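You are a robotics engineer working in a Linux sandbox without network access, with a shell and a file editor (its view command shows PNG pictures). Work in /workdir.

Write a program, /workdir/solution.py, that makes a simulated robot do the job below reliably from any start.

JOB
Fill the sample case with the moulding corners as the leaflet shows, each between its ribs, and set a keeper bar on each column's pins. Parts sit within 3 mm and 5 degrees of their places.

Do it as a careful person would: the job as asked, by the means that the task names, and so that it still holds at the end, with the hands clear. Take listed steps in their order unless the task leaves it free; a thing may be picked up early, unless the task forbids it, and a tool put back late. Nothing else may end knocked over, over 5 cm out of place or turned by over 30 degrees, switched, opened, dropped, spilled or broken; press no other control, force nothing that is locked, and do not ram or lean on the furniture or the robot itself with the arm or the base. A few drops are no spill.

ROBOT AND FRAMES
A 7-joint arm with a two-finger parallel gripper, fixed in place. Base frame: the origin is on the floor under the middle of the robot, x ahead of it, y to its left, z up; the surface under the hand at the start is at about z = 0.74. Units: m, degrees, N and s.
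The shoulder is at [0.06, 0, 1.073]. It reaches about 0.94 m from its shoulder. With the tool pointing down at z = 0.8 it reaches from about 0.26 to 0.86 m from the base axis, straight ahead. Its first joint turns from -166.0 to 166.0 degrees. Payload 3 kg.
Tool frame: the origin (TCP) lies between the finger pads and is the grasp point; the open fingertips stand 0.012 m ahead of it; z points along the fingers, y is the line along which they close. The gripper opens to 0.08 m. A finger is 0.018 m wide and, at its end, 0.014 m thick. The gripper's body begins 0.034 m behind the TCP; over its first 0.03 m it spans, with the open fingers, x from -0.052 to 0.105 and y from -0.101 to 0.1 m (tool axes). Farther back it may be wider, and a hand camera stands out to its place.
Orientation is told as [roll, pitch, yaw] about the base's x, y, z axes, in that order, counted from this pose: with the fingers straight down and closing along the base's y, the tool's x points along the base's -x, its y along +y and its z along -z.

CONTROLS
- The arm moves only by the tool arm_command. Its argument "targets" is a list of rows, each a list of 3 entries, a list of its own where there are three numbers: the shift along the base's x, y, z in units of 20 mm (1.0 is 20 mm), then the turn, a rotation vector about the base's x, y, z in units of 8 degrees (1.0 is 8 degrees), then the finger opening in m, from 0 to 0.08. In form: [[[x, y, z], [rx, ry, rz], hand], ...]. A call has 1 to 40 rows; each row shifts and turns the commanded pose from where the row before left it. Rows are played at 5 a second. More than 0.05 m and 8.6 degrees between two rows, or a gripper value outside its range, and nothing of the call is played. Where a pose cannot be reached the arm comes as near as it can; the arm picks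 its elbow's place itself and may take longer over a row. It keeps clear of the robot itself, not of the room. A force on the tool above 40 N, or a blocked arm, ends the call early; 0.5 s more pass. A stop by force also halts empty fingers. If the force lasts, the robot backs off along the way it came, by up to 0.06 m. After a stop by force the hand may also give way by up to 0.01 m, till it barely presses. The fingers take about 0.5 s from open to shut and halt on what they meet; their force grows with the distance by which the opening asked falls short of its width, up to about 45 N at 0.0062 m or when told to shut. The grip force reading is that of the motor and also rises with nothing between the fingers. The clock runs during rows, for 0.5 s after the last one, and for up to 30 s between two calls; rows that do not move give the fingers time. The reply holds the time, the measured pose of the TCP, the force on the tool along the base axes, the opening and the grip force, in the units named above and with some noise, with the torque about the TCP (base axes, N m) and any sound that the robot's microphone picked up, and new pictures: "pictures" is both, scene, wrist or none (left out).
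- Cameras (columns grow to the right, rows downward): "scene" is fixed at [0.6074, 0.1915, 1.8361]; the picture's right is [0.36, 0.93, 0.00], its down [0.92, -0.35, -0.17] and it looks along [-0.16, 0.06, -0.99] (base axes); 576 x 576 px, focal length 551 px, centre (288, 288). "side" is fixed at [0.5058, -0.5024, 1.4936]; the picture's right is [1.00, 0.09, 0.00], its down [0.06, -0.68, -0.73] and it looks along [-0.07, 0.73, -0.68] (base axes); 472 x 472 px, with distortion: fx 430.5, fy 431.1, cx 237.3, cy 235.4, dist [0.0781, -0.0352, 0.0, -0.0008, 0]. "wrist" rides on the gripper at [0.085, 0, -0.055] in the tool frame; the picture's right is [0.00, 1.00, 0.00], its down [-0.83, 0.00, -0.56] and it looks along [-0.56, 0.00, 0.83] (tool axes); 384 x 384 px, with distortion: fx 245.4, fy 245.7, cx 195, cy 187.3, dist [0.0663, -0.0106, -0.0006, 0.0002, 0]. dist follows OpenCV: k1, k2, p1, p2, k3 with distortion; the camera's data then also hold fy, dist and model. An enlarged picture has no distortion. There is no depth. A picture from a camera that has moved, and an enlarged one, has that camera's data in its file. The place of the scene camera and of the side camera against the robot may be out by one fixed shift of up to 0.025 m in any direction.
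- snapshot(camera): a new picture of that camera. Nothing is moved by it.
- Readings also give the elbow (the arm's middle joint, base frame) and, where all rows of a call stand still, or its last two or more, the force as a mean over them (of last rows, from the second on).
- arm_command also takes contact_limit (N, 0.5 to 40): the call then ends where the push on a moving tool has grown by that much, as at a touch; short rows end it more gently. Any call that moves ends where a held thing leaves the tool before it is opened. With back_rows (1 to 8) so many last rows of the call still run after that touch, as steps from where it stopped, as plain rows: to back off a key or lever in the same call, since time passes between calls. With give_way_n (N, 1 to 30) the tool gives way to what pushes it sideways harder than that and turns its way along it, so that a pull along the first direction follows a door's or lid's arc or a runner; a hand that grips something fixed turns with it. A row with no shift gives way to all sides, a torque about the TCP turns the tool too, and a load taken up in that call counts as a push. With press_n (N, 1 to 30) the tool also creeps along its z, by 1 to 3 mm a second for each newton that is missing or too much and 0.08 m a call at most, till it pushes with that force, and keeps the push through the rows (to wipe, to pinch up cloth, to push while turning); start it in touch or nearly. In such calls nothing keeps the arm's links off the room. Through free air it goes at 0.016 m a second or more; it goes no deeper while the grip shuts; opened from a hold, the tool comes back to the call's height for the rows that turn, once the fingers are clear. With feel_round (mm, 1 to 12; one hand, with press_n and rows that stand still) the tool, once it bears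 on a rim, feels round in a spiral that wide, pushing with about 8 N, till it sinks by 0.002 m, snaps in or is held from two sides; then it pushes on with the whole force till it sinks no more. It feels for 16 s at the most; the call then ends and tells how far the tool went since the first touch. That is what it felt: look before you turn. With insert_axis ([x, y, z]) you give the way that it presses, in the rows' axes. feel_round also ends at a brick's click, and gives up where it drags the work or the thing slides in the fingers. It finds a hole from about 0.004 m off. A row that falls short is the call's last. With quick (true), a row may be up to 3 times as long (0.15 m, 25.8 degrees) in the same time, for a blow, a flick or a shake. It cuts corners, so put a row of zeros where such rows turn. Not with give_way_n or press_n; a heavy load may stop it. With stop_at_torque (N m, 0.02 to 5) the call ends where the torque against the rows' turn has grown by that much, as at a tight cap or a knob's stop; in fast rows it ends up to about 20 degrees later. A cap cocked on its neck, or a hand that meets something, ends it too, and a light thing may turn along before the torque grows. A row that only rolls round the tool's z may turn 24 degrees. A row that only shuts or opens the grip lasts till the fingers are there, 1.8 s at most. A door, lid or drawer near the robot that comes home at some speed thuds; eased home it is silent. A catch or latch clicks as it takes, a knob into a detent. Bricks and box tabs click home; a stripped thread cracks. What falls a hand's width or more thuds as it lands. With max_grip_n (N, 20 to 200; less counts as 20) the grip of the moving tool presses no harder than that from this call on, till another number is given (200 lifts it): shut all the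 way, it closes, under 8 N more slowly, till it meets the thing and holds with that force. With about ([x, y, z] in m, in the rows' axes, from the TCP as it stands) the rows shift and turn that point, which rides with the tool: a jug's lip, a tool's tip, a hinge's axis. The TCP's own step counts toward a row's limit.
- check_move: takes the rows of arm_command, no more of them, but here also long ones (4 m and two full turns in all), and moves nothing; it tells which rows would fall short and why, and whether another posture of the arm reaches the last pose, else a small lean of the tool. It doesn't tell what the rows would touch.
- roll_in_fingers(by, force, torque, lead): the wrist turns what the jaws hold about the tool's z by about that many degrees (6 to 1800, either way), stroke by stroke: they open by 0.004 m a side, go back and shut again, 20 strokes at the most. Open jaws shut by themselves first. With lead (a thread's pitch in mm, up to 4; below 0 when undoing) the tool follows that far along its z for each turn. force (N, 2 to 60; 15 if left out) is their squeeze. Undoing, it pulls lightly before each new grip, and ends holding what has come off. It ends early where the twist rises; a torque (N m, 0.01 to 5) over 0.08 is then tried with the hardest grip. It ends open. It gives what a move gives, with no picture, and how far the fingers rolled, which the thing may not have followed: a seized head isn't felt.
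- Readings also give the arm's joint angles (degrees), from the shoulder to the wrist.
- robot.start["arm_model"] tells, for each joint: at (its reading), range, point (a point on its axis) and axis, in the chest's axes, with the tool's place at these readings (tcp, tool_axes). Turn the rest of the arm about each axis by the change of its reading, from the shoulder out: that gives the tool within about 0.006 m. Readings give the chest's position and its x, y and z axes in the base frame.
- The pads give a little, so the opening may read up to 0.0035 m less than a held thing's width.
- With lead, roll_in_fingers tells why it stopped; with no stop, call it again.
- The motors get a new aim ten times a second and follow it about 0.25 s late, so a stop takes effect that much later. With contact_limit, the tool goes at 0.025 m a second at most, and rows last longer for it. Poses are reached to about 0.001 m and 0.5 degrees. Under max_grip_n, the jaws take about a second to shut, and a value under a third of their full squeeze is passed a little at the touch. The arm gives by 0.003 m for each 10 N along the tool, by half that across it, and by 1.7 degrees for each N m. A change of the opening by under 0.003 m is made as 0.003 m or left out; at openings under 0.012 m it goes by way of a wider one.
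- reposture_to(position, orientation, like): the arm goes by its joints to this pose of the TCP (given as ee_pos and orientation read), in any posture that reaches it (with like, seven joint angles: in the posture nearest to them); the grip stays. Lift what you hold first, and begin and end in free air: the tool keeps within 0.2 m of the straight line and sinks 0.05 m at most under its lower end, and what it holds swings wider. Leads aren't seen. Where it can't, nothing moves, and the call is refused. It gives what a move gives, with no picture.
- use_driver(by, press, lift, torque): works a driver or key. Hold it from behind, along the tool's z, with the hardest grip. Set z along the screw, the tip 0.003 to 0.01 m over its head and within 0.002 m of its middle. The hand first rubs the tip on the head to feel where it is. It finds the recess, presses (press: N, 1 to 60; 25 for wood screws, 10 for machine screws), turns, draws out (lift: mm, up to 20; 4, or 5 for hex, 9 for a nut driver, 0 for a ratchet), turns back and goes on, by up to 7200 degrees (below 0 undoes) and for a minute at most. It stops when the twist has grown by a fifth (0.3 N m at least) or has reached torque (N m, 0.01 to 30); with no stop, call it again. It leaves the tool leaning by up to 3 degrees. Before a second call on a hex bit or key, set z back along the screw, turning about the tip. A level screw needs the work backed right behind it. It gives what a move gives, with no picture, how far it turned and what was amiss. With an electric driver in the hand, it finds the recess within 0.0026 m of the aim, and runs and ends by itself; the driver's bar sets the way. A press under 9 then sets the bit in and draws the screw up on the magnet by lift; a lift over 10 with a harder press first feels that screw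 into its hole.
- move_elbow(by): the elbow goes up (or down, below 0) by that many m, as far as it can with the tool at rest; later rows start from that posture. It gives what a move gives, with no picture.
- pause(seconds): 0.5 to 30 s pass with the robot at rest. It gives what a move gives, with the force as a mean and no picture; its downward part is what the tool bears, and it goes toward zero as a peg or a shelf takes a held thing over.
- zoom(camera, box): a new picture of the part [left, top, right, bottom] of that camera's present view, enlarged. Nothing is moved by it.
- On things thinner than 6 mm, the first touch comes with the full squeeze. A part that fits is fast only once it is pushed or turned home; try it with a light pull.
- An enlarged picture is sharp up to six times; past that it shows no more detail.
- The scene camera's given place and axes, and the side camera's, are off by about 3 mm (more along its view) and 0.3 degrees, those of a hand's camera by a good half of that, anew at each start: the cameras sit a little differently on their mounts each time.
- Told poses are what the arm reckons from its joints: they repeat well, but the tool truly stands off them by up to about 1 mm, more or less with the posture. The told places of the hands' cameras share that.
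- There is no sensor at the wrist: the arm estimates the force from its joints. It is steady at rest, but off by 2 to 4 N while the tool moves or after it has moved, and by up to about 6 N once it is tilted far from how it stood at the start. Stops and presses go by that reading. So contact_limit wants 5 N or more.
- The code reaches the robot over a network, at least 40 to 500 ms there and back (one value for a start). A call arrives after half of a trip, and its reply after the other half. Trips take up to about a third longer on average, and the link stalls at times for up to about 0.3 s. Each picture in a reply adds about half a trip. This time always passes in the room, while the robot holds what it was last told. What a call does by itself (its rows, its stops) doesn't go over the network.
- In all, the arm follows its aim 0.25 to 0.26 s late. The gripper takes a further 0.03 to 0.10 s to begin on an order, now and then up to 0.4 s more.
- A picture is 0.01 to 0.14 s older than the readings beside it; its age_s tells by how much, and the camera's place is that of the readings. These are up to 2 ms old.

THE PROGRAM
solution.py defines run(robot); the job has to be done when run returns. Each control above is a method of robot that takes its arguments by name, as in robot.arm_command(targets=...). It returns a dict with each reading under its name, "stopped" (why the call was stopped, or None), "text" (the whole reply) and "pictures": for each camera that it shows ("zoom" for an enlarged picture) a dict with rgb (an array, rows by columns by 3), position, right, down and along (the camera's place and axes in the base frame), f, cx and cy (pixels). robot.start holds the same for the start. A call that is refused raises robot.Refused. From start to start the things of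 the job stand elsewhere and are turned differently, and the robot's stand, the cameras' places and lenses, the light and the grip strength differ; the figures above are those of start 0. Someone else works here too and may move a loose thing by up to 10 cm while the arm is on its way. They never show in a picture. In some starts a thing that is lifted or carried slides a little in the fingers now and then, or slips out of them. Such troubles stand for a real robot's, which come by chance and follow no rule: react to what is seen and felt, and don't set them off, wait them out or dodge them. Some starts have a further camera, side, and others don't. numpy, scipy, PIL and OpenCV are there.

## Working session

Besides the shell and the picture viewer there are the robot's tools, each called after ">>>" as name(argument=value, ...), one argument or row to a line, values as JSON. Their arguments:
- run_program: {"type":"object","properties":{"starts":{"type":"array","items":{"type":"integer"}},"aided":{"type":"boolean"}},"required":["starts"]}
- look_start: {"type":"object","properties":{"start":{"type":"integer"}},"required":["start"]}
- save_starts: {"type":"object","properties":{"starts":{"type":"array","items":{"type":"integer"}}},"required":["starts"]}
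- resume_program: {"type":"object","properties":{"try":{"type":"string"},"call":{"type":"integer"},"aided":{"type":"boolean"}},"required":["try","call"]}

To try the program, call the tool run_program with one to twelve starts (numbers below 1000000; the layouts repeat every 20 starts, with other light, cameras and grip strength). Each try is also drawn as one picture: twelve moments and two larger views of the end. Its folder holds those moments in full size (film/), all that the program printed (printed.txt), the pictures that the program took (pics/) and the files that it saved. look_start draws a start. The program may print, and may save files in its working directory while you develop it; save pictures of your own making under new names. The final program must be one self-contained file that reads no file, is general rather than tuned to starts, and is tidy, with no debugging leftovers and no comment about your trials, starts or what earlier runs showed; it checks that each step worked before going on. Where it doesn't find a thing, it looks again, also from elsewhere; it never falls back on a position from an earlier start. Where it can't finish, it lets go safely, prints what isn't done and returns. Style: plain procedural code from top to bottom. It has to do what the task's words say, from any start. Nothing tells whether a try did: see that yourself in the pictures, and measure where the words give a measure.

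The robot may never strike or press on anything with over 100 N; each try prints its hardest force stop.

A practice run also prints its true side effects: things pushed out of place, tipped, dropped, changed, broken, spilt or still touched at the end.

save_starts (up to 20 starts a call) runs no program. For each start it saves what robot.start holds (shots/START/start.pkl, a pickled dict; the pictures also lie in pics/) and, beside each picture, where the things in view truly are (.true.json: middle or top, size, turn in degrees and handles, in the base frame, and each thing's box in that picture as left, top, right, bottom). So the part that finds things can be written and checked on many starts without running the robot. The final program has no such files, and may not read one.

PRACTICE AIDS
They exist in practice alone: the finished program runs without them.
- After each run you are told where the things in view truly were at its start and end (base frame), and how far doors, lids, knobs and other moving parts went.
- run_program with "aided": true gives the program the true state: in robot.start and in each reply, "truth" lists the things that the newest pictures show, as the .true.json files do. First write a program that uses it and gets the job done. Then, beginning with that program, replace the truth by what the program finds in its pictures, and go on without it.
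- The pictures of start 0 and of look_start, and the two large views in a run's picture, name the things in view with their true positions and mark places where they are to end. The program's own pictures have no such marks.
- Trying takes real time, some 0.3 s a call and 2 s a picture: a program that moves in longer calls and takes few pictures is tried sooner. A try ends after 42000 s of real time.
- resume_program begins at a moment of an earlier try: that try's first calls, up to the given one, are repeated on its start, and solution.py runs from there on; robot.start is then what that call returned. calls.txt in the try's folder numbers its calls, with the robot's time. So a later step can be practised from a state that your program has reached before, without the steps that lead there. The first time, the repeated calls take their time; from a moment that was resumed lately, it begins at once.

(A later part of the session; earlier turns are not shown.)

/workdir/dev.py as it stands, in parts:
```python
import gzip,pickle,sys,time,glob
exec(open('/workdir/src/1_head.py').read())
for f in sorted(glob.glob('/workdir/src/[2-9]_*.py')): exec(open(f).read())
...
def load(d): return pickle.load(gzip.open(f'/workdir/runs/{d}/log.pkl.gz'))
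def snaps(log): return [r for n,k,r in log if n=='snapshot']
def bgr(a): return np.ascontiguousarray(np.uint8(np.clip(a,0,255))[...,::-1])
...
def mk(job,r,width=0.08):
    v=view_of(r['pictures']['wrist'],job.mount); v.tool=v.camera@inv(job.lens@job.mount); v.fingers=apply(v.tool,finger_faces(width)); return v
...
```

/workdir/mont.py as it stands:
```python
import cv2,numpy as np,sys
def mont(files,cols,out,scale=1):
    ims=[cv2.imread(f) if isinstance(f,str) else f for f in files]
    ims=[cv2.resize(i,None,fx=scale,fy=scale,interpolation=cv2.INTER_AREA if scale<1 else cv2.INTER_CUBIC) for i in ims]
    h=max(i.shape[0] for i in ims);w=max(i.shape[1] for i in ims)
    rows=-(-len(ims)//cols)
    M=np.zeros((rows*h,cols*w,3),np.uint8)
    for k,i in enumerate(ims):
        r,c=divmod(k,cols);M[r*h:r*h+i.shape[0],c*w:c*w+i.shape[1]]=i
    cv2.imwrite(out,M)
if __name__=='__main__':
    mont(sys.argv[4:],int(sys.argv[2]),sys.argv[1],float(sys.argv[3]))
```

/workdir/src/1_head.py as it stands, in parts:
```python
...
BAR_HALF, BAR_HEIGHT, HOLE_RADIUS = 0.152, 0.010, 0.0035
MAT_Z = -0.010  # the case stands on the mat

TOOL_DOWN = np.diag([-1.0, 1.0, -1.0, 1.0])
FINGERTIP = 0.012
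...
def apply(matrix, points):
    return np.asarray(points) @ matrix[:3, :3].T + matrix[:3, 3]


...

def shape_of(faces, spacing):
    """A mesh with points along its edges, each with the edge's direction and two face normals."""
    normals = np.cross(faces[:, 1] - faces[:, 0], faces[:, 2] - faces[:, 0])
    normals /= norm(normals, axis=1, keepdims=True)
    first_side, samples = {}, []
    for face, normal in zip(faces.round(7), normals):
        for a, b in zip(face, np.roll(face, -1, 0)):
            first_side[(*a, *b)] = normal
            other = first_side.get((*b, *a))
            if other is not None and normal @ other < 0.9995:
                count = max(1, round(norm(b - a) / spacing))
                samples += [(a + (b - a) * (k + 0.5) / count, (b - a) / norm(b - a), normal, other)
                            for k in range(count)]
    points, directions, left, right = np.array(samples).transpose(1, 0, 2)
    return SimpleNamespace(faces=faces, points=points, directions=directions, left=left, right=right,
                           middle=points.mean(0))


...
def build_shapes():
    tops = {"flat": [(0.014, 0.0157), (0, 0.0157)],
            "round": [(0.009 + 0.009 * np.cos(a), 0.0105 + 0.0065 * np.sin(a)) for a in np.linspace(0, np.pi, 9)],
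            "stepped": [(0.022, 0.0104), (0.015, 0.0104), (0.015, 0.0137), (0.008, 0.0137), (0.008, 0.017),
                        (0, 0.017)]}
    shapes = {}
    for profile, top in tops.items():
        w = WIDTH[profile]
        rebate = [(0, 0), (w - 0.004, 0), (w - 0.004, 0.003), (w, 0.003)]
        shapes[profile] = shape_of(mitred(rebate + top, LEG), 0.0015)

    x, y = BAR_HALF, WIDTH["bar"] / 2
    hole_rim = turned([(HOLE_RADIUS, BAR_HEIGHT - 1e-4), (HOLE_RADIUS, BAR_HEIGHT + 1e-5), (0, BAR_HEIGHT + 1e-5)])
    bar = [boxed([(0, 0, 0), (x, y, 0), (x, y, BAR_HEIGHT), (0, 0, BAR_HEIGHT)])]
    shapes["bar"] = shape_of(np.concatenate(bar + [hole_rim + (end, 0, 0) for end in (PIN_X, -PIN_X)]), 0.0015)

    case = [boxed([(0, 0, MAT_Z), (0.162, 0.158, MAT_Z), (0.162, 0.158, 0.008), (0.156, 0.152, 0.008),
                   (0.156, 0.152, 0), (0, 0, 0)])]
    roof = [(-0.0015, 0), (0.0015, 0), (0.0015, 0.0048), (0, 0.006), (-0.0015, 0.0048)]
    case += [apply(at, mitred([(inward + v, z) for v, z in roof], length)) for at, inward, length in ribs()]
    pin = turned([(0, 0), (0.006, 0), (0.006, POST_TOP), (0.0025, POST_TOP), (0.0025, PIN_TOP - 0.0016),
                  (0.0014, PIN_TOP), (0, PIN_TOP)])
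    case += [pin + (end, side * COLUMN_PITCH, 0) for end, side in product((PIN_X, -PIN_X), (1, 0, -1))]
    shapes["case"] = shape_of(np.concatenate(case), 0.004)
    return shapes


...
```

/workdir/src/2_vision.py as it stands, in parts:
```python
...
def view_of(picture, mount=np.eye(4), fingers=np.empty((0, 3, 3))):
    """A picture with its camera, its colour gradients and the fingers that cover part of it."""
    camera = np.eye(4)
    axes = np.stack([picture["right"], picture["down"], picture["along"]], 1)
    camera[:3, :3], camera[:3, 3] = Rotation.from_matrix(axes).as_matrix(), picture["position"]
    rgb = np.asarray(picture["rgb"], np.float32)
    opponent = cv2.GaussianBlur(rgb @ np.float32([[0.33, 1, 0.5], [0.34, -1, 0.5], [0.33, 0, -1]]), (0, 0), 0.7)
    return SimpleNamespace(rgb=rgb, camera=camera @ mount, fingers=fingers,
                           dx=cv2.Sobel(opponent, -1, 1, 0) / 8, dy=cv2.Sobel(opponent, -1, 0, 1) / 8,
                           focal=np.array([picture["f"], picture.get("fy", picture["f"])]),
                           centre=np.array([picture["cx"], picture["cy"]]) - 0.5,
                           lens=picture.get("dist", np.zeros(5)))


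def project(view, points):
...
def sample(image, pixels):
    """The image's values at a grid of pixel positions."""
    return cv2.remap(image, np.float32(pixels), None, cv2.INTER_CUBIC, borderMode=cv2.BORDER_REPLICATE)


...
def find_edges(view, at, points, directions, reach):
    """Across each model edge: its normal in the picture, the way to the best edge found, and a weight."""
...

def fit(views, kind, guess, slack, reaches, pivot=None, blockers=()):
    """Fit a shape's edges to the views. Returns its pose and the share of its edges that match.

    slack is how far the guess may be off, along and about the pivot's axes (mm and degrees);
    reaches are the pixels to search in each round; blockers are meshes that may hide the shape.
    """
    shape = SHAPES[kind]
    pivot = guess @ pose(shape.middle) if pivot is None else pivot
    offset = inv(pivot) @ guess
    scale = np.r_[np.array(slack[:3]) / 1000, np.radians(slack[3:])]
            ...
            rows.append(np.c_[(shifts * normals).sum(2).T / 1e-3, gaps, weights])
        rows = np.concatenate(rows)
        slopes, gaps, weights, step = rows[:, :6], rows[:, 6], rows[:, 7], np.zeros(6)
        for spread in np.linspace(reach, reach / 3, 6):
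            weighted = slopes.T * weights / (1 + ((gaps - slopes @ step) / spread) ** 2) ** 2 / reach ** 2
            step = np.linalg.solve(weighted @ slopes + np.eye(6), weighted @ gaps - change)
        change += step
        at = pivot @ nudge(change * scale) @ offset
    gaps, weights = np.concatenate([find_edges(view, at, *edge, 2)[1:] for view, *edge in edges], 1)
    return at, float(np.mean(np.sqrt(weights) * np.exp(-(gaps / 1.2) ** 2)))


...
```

View /workdir/v/c.png

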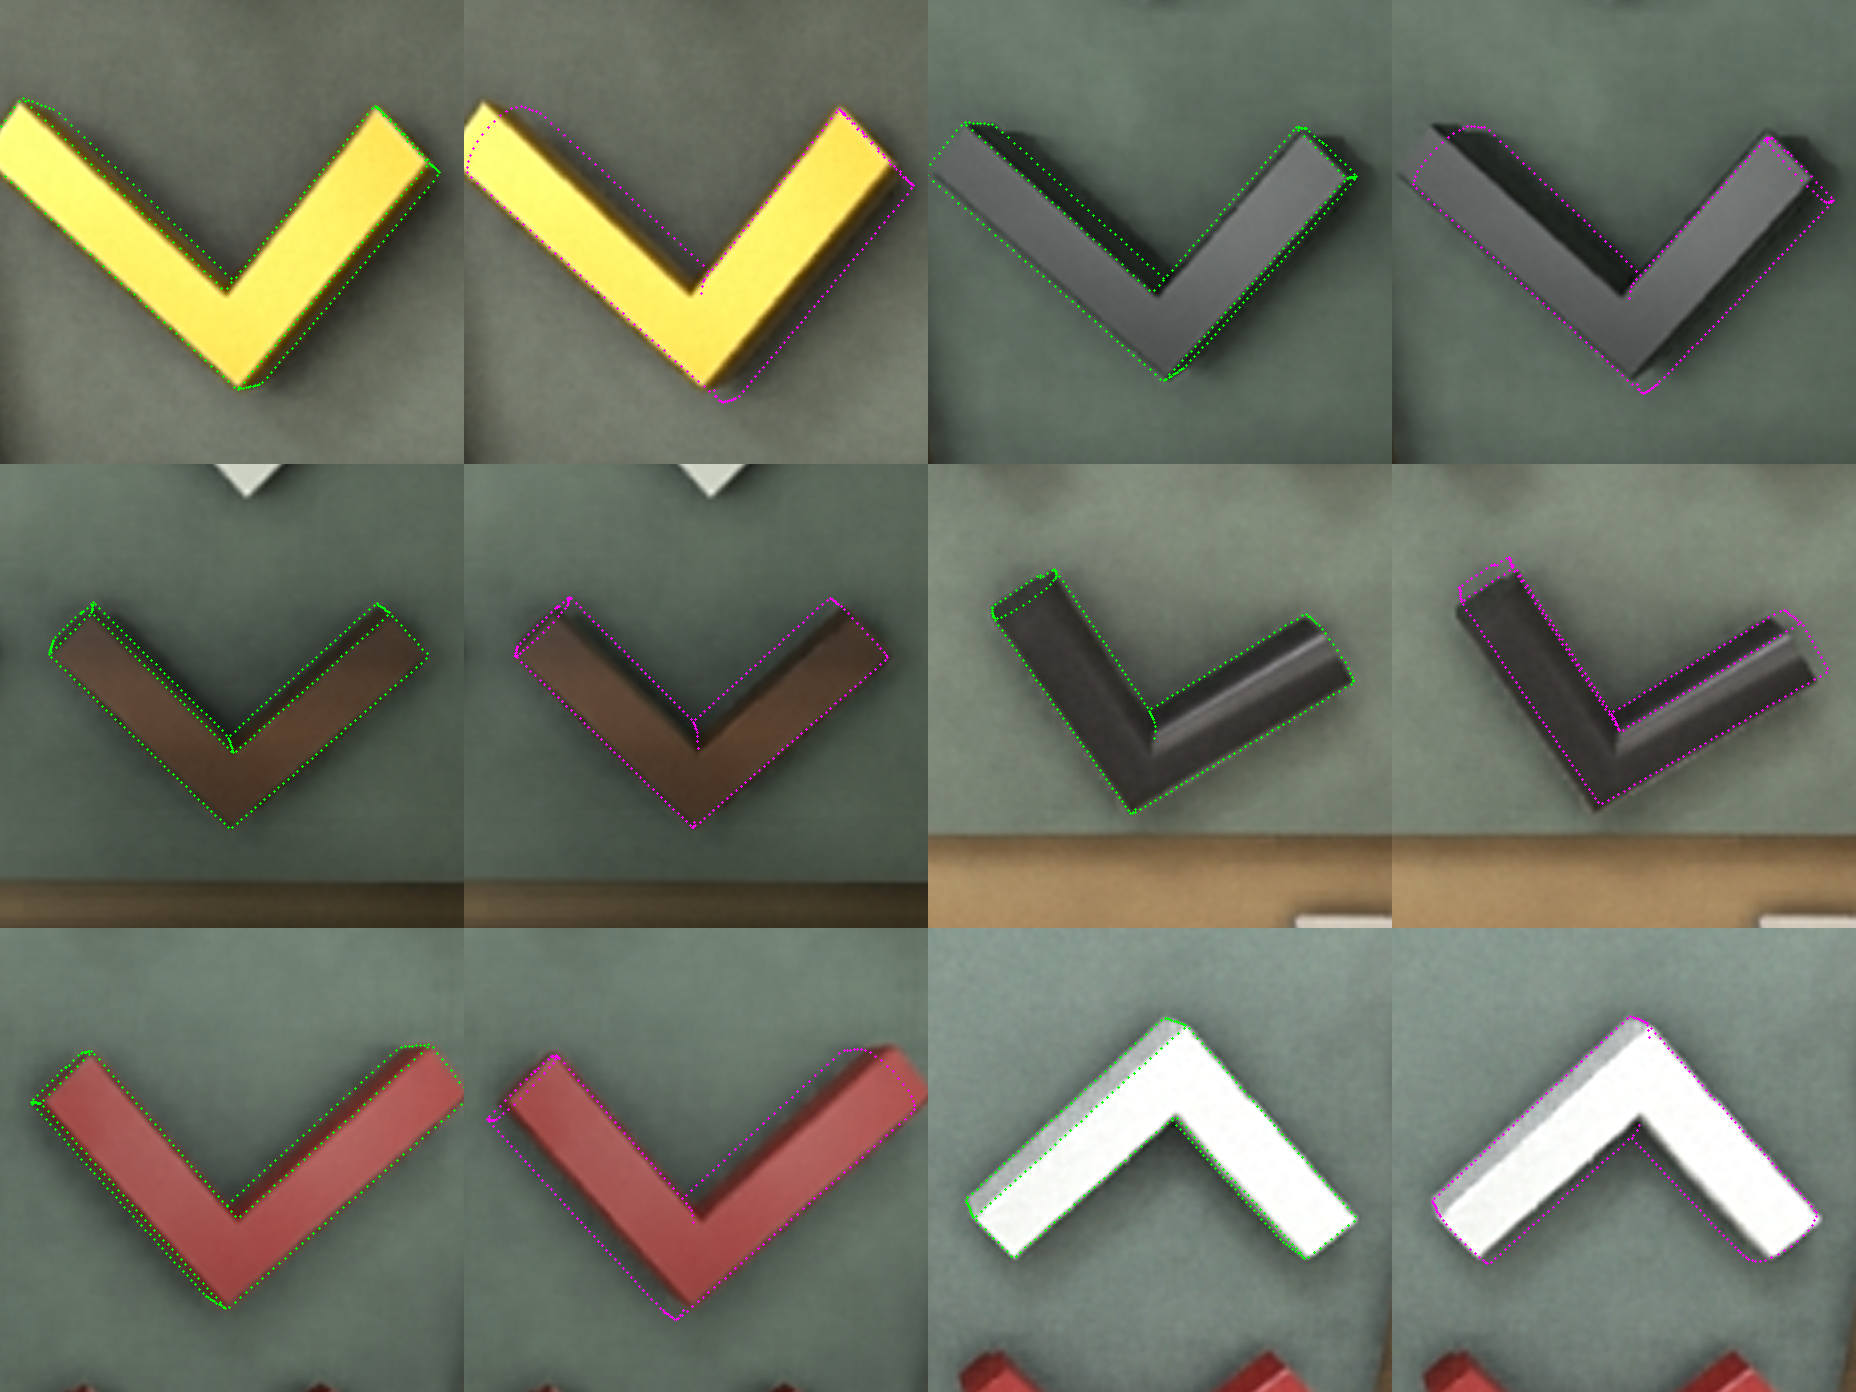

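```bash
cd /workdir && python - <<'EOF'
s=open('src/2_vision.py').read()
s=s.replace('''    gaps, weights = np.concatenate([find_edges(view, at, *edge, 2)[1:] for view, *edge in edges], 1)
    return at, float(np.mean(np.sqrt(weights) * np.exp(-(gaps / 1.2) ** 2)))
''','''    return at, np.average([edge_match(view, at, *edge) for view, *edge in edges],
                          weights=[len(points) for _, points, _ in edges])
''')
s=s.replace('''def fit(views''','''def edge_match(view, at, points, directions):
    """The correlation between the model's edges and the picture's, in a band round the former."""
    ends = project(view, apply(at, points[:, None] + directions[:, None] * [[-EDGE_STEP / 2], [EDGE_STEP / 2]]))
    drawn = cv2.polylines(np.zeros(view.edges.shape, np.uint8), np.int32(ends * 16), False, 255, 1, cv2.LINE_AA, 4)
    band = cv2.dilate(drawn, np.ones((7, 7), np.uint8)) > 0
    return np.corrcoef(np.minimum(cv2.GaussianBlur(drawn, (0, 0), 1.2), 100)[band], view.edges[band])[0, 1]


def fit(views''')
s=s.replace('''    return SimpleNamespace(rgb=rgb, camera=camera @ mount, fingers=fingers,
                           dx=cv2.Sobel(opponent, -1, 1, 0) / 8, dy=cv2.Sobel(opponent, -1, 0, 1) / 8,
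''','''    dx, dy = cv2.Sobel(opponent, -1, 1, 0) / 8, cv2.Sobel(opponent, -1, 0, 1) / 8
    return SimpleNamespace(rgb=rgb, camera=camera @ mount, fingers=fingers,
                           dx=dx, dy=dy, edges=np.log(4 + norm(np.hypot(dx, dy), axis=2)),
''')
s=s.replace("Returns its pose and the share of its edges that match.","Returns its pose and how well the edges match (up to 1).")
open('src/2_vision.py','w').write(s)
s=open('src/1_head.py').read()
s=s.replace("MAT_Z = -0.010  # the case stands on the mat\n","MAT_Z = -0.010  # the case stands on the mat\nEDGE_STEP = 0.002  # between the points along a model's edges\n")
s=s.replace("def shape_of(faces, spacing)","def shape_of(faces)").replace("/ spacing))","/ EDGE_STEP))").replace(", 0.0015)\n",")\n").replace("np.concatenate(case), 0.004)","np.concatenate(case))")
open('src/1_head.py','w').write(s)
EOF
grep -n "shape_of" src/1_head.py; python t2.py
```

```text
106:def shape_of(faces):
144:        shapes[profile] = shape_of(mitred(rebate + top, LEG))
149:    shapes["bar"] = shape_of(np.concatenate(bar + [hole_rim + (end, 0, 0) for end in (PIN_X, -PIN_X)]))
158:    shapes["case"] = shape_of(np.concatenate(case))
4 felt [array([128., 129., 132.], dtype=float32), array([109., 110., 112.], dtype=float32), array([102., 101., 102.], dtype=float32), array([120., 120., 121.], dtype=float32), array([113., 114., 116.], dtype=float32)]
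8 felt [array([139., 148., 155.], dtype=float32), array([130., 139., 146.], dtype=float32), array([126., 133., 140.], dtype=float32), array([137., 145., 153.], dtype=float32), array([125., 133., 140.], dtype=float32)]
1 felt [array([160., 167., 174.], dtype=float32), array([148., 155., 162.], dtype=float32), array([158., 165., 169.], dtype=float32), array([159., 166., 173.], dtype=float32), array([159., 166., 174.], dtype=float32)]
12 felt [array([146., 148., 149.], dtype=float32), array([134., 135., 135.], dtype=float32), array([116., 116., 116.], dtype=float32), array([131., 132., 131.], dtype=float32), array([135., 137., 137.], dtype=float32)]
13 felt [array([120., 131., 130.], dtype=float32), array([110., 119., 119.], dtype=float32), array([ 97., 104., 104.], dtype=float32), array([128., 138., 139.], dtype=float32), array([131., 142., 142.], dtype=float32)]
14 felt [array([125., 127., 128.], dtype=float32), array([108., 110., 112.], dtype=float32), array([107., 108., 109.], dtype=float32), array([134., 135., 137.], dtype=float32), array([133., 134., 135.], dtype=float32)]
0.010085026423136393
black flat 12 own 0.46 0.64 margin -0.08 0.14 err [1.3 1.1 0.2] 0.4
black round 13 own 0.6 0.71 margin 0.12 0.16 err [1.3 1.6 0.4] 0.5
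black stepped 6 own 0.41 0.47 margin 0.15 0.34 err [0.8 0.8 0.2] 0.2
white flat 6 own 0.86 0.9 margin 0.47 0.53 err [0.4 1.  0.2] 0.6
white round 6 own 0.84 0.86 margin 0.24 0.29 err [0.5 1.  0.2] 0.1
white stepped 18 own 0.73 0.75 margin 0.24 0.62 err [0.7 1.  0.3] 0.3
gold flat 12 own 0.78 0.82 margin 0.27 0.32 err [0.6 1.  0.4] 0.5
gold round 12 own 0.65 0.71 margin 0.02 0.12 err [1.2 0.8 0.3] 0.1
gold stepped 12 own 0.48 0.63 margin 0.14 0.47 err [0.8 1.1 0.2] 0.3
red flat 12 own 0.83 0.87 margin 0.29 0.39 err [0.6 1.2 0.3] 0.5
red round 18 own 0.82 0.84 margin 0.06 0.21 err [0.9 0.7 0.4] 0.4
brown flat 18 own 0.74 0.8 margin 0.08 0.2 err [1.1 1.1 0.4] 0.4
brown round 6 own 0.57 0.61 margin 0.13 0.21 err [0.6 0.4 0.3] 0.1
brown stepped 12 own 0.6 0.67 margin 0.31 0.46 err [1.3 0.6 0.3] 0.1
```

```bash
cd /workdir && python - <<'EOF'
from dev import *
rec=pickle.load(open('rec.pkl','rb'))
for c in ('black','white','gold','red','brown'):
    R=[r for r in rec if r[3]==c]
    F=[]
    for r in R:
        x=np.log(r[5]/r[6]+.08); F.append((x.mean(),x[0]-x[1],x[2]-x[1]))
    F=np.array(F); print(c,np.median([r[5]/r[6] for r in R],0).round(2),'min',F.min(0).round(2),'med',np.median(F,0).round(2),'max',F.max(0).round(2))
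cal=pickle.load(open('cal.pkl','rb'))
for name,pts,k in (('mat',[(-.16,.25,-.01),(-.16,.35,-.01),(0,.39,-.01)],6),('table',[(-.2,.25,-.019),(-.2,.35,-.019)],6),('bar',[(-.1,.412,0),(-.05,.412,0)],6),('wall',[(-.1,.159,.008),(-.05,.159,.008)],6)):
    F=[];C=[]
    for s in cal:
        S=snaps(load(f'007_start{s}')); job=SimpleNamespace(); job.mount,job.case,job.lens=cal[s]; v=mk(job,S[k])
        felt=[r[6] for r in rec if r[0]==s][0]
        for col in sample(cv2.blur(v.rgb,(3,3)),project(v,apply(job.case,[pts])))[0]:
            x=np.log(col/felt+.08); F.append((x.mean(),x[0]-x[1],x[2]-x[1]));C.append(col/felt)
    F=np.array(F); print(name,np.median(C,0).round(2),'min',F.min(0).round(2),'med',np.median(F,0).round(2),'max',F.max(0).round(2))
EOF
```

```text
black [0.4  0.39 0.37] min [-1.28  0.01 -0.07] med [-0.77  0.04 -0.04] max [ 0.07  0.05 -0.01]
white [1.39 1.33 1.25] min [-0.04  0.02 -0.09] med [ 0.34  0.04 -0.06] max [ 0.63  0.05 -0.04]
gold [1.38 1.05 0.31] min [-0.57 -0.01 -1.26] med [-0.14  0.25 -1.08] max [ 0.58  0.33 -0.25]
red [1.33 0.44 0.4 ] min [-0.56  0.66 -0.1 ] med [-0.33  0.95 -0.08] max [-0.05  1.1  -0.03]
brown [0.66 0.46 0.35] min [-1.13  0.21 -0.3 ] med [-0.59  0.32 -0.26] max [-0.25  0.4  -0.14]
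mat [0.74 0.78 0.67] min [-0.49 -0.07 -0.15] med [-0.21 -0.05 -0.13] max [-0.09 -0.04 -0.11]
table [1.14 0.93 0.64] min [-0.09  0.18 -0.35] med [-0.04  0.19 -0.33] max [ 0.14  0.22 -0.3 ]
bar [1.2  0.98 0.61] min [-0.24  0.17 -0.44] med [-0.02  0.19 -0.41] max [ 0.08  0.21 -0.39]
wall [0.67 0.49 0.29] min [-0.83  0.25 -0.46] med [-0.62  0.28 -0.42] max [-0.42  0.3  -0.37]
```

```bash
cd /workdir && python - <<'EOF'
from dev import *
rec=pickle.load(open('rec.pkl','rb'))
f=lambda r:np.log(r[5]/r[6]+.08).mean()
sel=sorted([r for r in rec if r[3]=='black'],key=f)[-3:]+sorted([r for r in rec if r[3]=='white'],key=f)[:2]+sorted([r for r in rec if r[3]=='gold'],key=f)[-2:]+sorted([r for r in rec if r[2:4]==('flat','black')],key=lambda r:r[4]['flat']-r[4]['round'])[:1]
ims=[]
for r in sel:
    print(r[:4],r[5].round())
    ims.append(bgr(snaps(load(f'007_start{r[0]}'))[r[1]]['pictures']['wrist']['rgb']))
mont(ims,4,'v/c.png')
EOF
```

```text
(1, 7, 'flat', 'black') [124. 124. 126.]
(13, 7, 'flat', 'black') [100. 103. 102.]
(14, 7, 'flat', 'black') [137. 131. 129.]
(13, 7, 'stepped', 'white') [118. 121. 111.]
(4, 7, 'stepped', 'white') [128. 122. 113.]
(14, 8, 'flat', 'gold') [255. 255. 134.]
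(13, 8, 'flat', 'gold') [255. 255. 180.]
(13, 7, 'flat', 'black') [100. 103. 102.]
```

View /workdir/v/c.png

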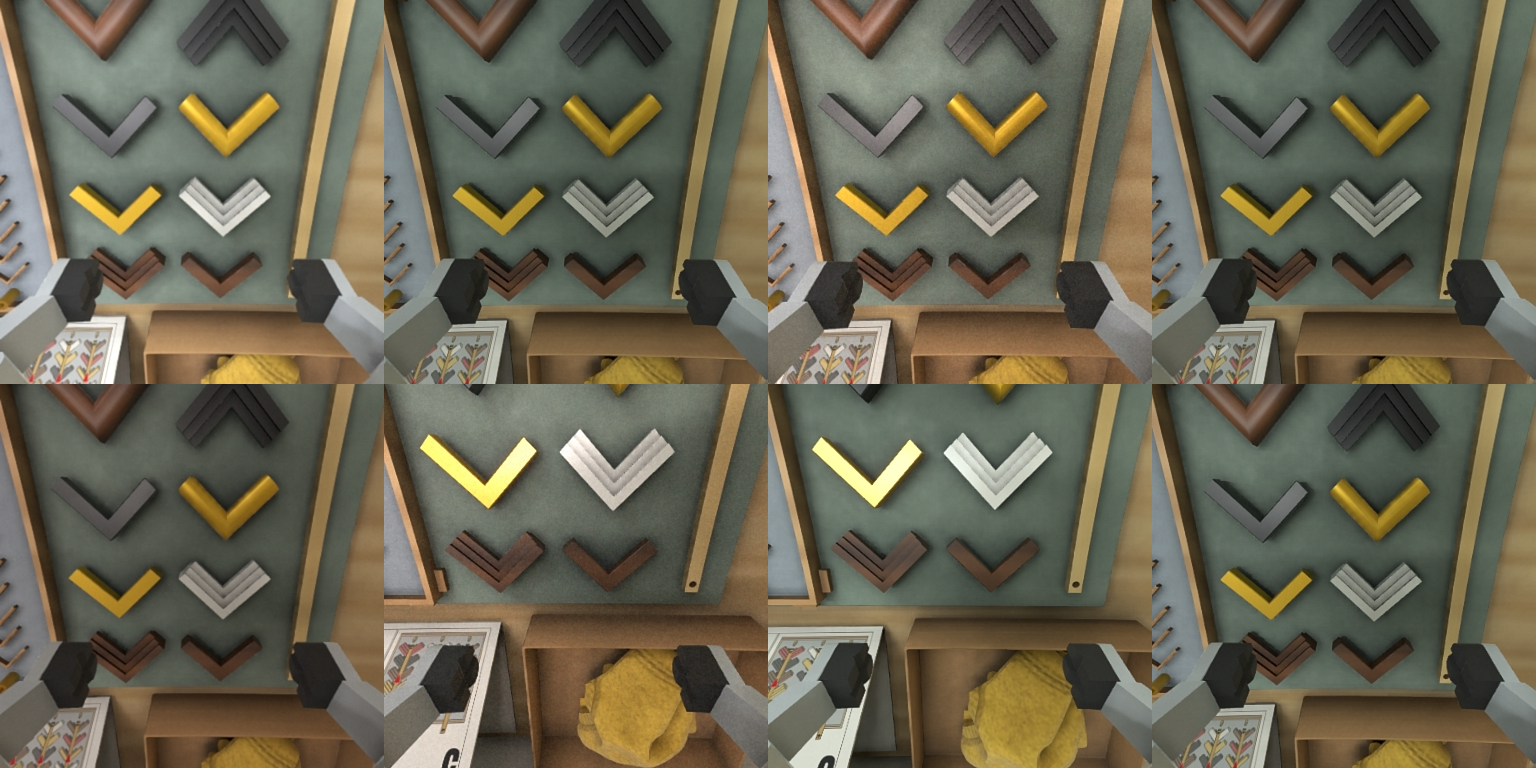

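```bash
cd /workdir && cat > t3.py <<'EOF'
from dev import *
cal=pickle.load(open('cal.pkl','rb')); rec=pickle.load(open('rec.pkl','rb'))
PAL={'black':(.42,.40,.385),'white':(1.9,1.82,1.71),'gold':(1.75,1.33,.39),'red':(1.6,.54,.5),'brown':(.82,.57,.44),'mat':(1,1.05,.9),'felt':(1,1,1),'wood':(1.5,1.2,.78)}
def tint(x):
    l=np.log(np.maximum(x,0)+.1); r,g,b=np.moveaxis(l,-1,0)
    return np.stack([(r+g+b)/3/.4,np.arcsinh((r-g)/.1)*1.3,np.arcsinh((b-g)/.15)*1.5],-1)
P=tint(np.array(list(PAL.values()))); print(P); print(norm(P[:,None]-P,axis=2).round(1))
ims=[]
show=np.array([(0,0,0),(255,255,255),(255,210,0),(255,0,0),(110,50,20),(60,130,70),(120,130,200),(220,180,130)])
for s,k in ((14,7),(13,8),(4,5),(12,6),(8,9),(1,11),(4,1),(12,1)):
    S=snaps(load(f'007_start{s}')); felt=[r[6] for r in rec if r[0]==s][0]
    rgb=np.float32(S[k]['pictures']['wrist']['rgb']); x=cv2.GaussianBlur(rgb,(0,0),1)/(felt/felt.mean())
    level=cv2.GaussianBlur(np.float32(cv2.medianBlur(np.uint8(rgb.mean(2)),101)),(0,0),15)
    d=norm(tint(x/level[...,None])[:,:,None]-P,axis=3); w=np.exp(-2*d); w/=w.sum(2,keepdims=True)
    ims+=[bgr(rgb),bgr(w@show)]
mont(ims,4,'v/c.png')
EOF
python t3.py
```

```text
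[[-1.7256  0.4976 -0.3025]
 [ 1.6157  0.517  -0.5757]
 [ 0.2163  2.1772 -3.9956]
 [-0.3554  3.8675 -0.627 ]
 [-0.9167  2.4325 -1.7399]
 [ 0.1959 -0.5604 -1.2484]
 [ 0.2383  0.      0.    ]
 [ 0.5038  1.9205 -2.5263]]
[[0.  3.4 4.5 3.7 2.5 2.4 2.  3.5]
 [3.4 0.  4.1 3.9 3.4 1.9 1.6 2.6]
 [4.5 4.1 0.  3.8 2.5 3.9 4.6 1.5]
 [3.7 3.9 3.8 0.  1.9 4.5 4.  2.9]
 [2.5 3.4 2.5 1.9 0.  3.2 3.2 1.7]
 [2.4 1.9 3.9 4.5 3.2 0.  1.4 2.8]
 [2.  1.6 4.6 4.  3.2 1.4 0.  3.2]
 [3.5 2.6 1.5 2.9 1.7 2.8 3.2 0. ]]
```

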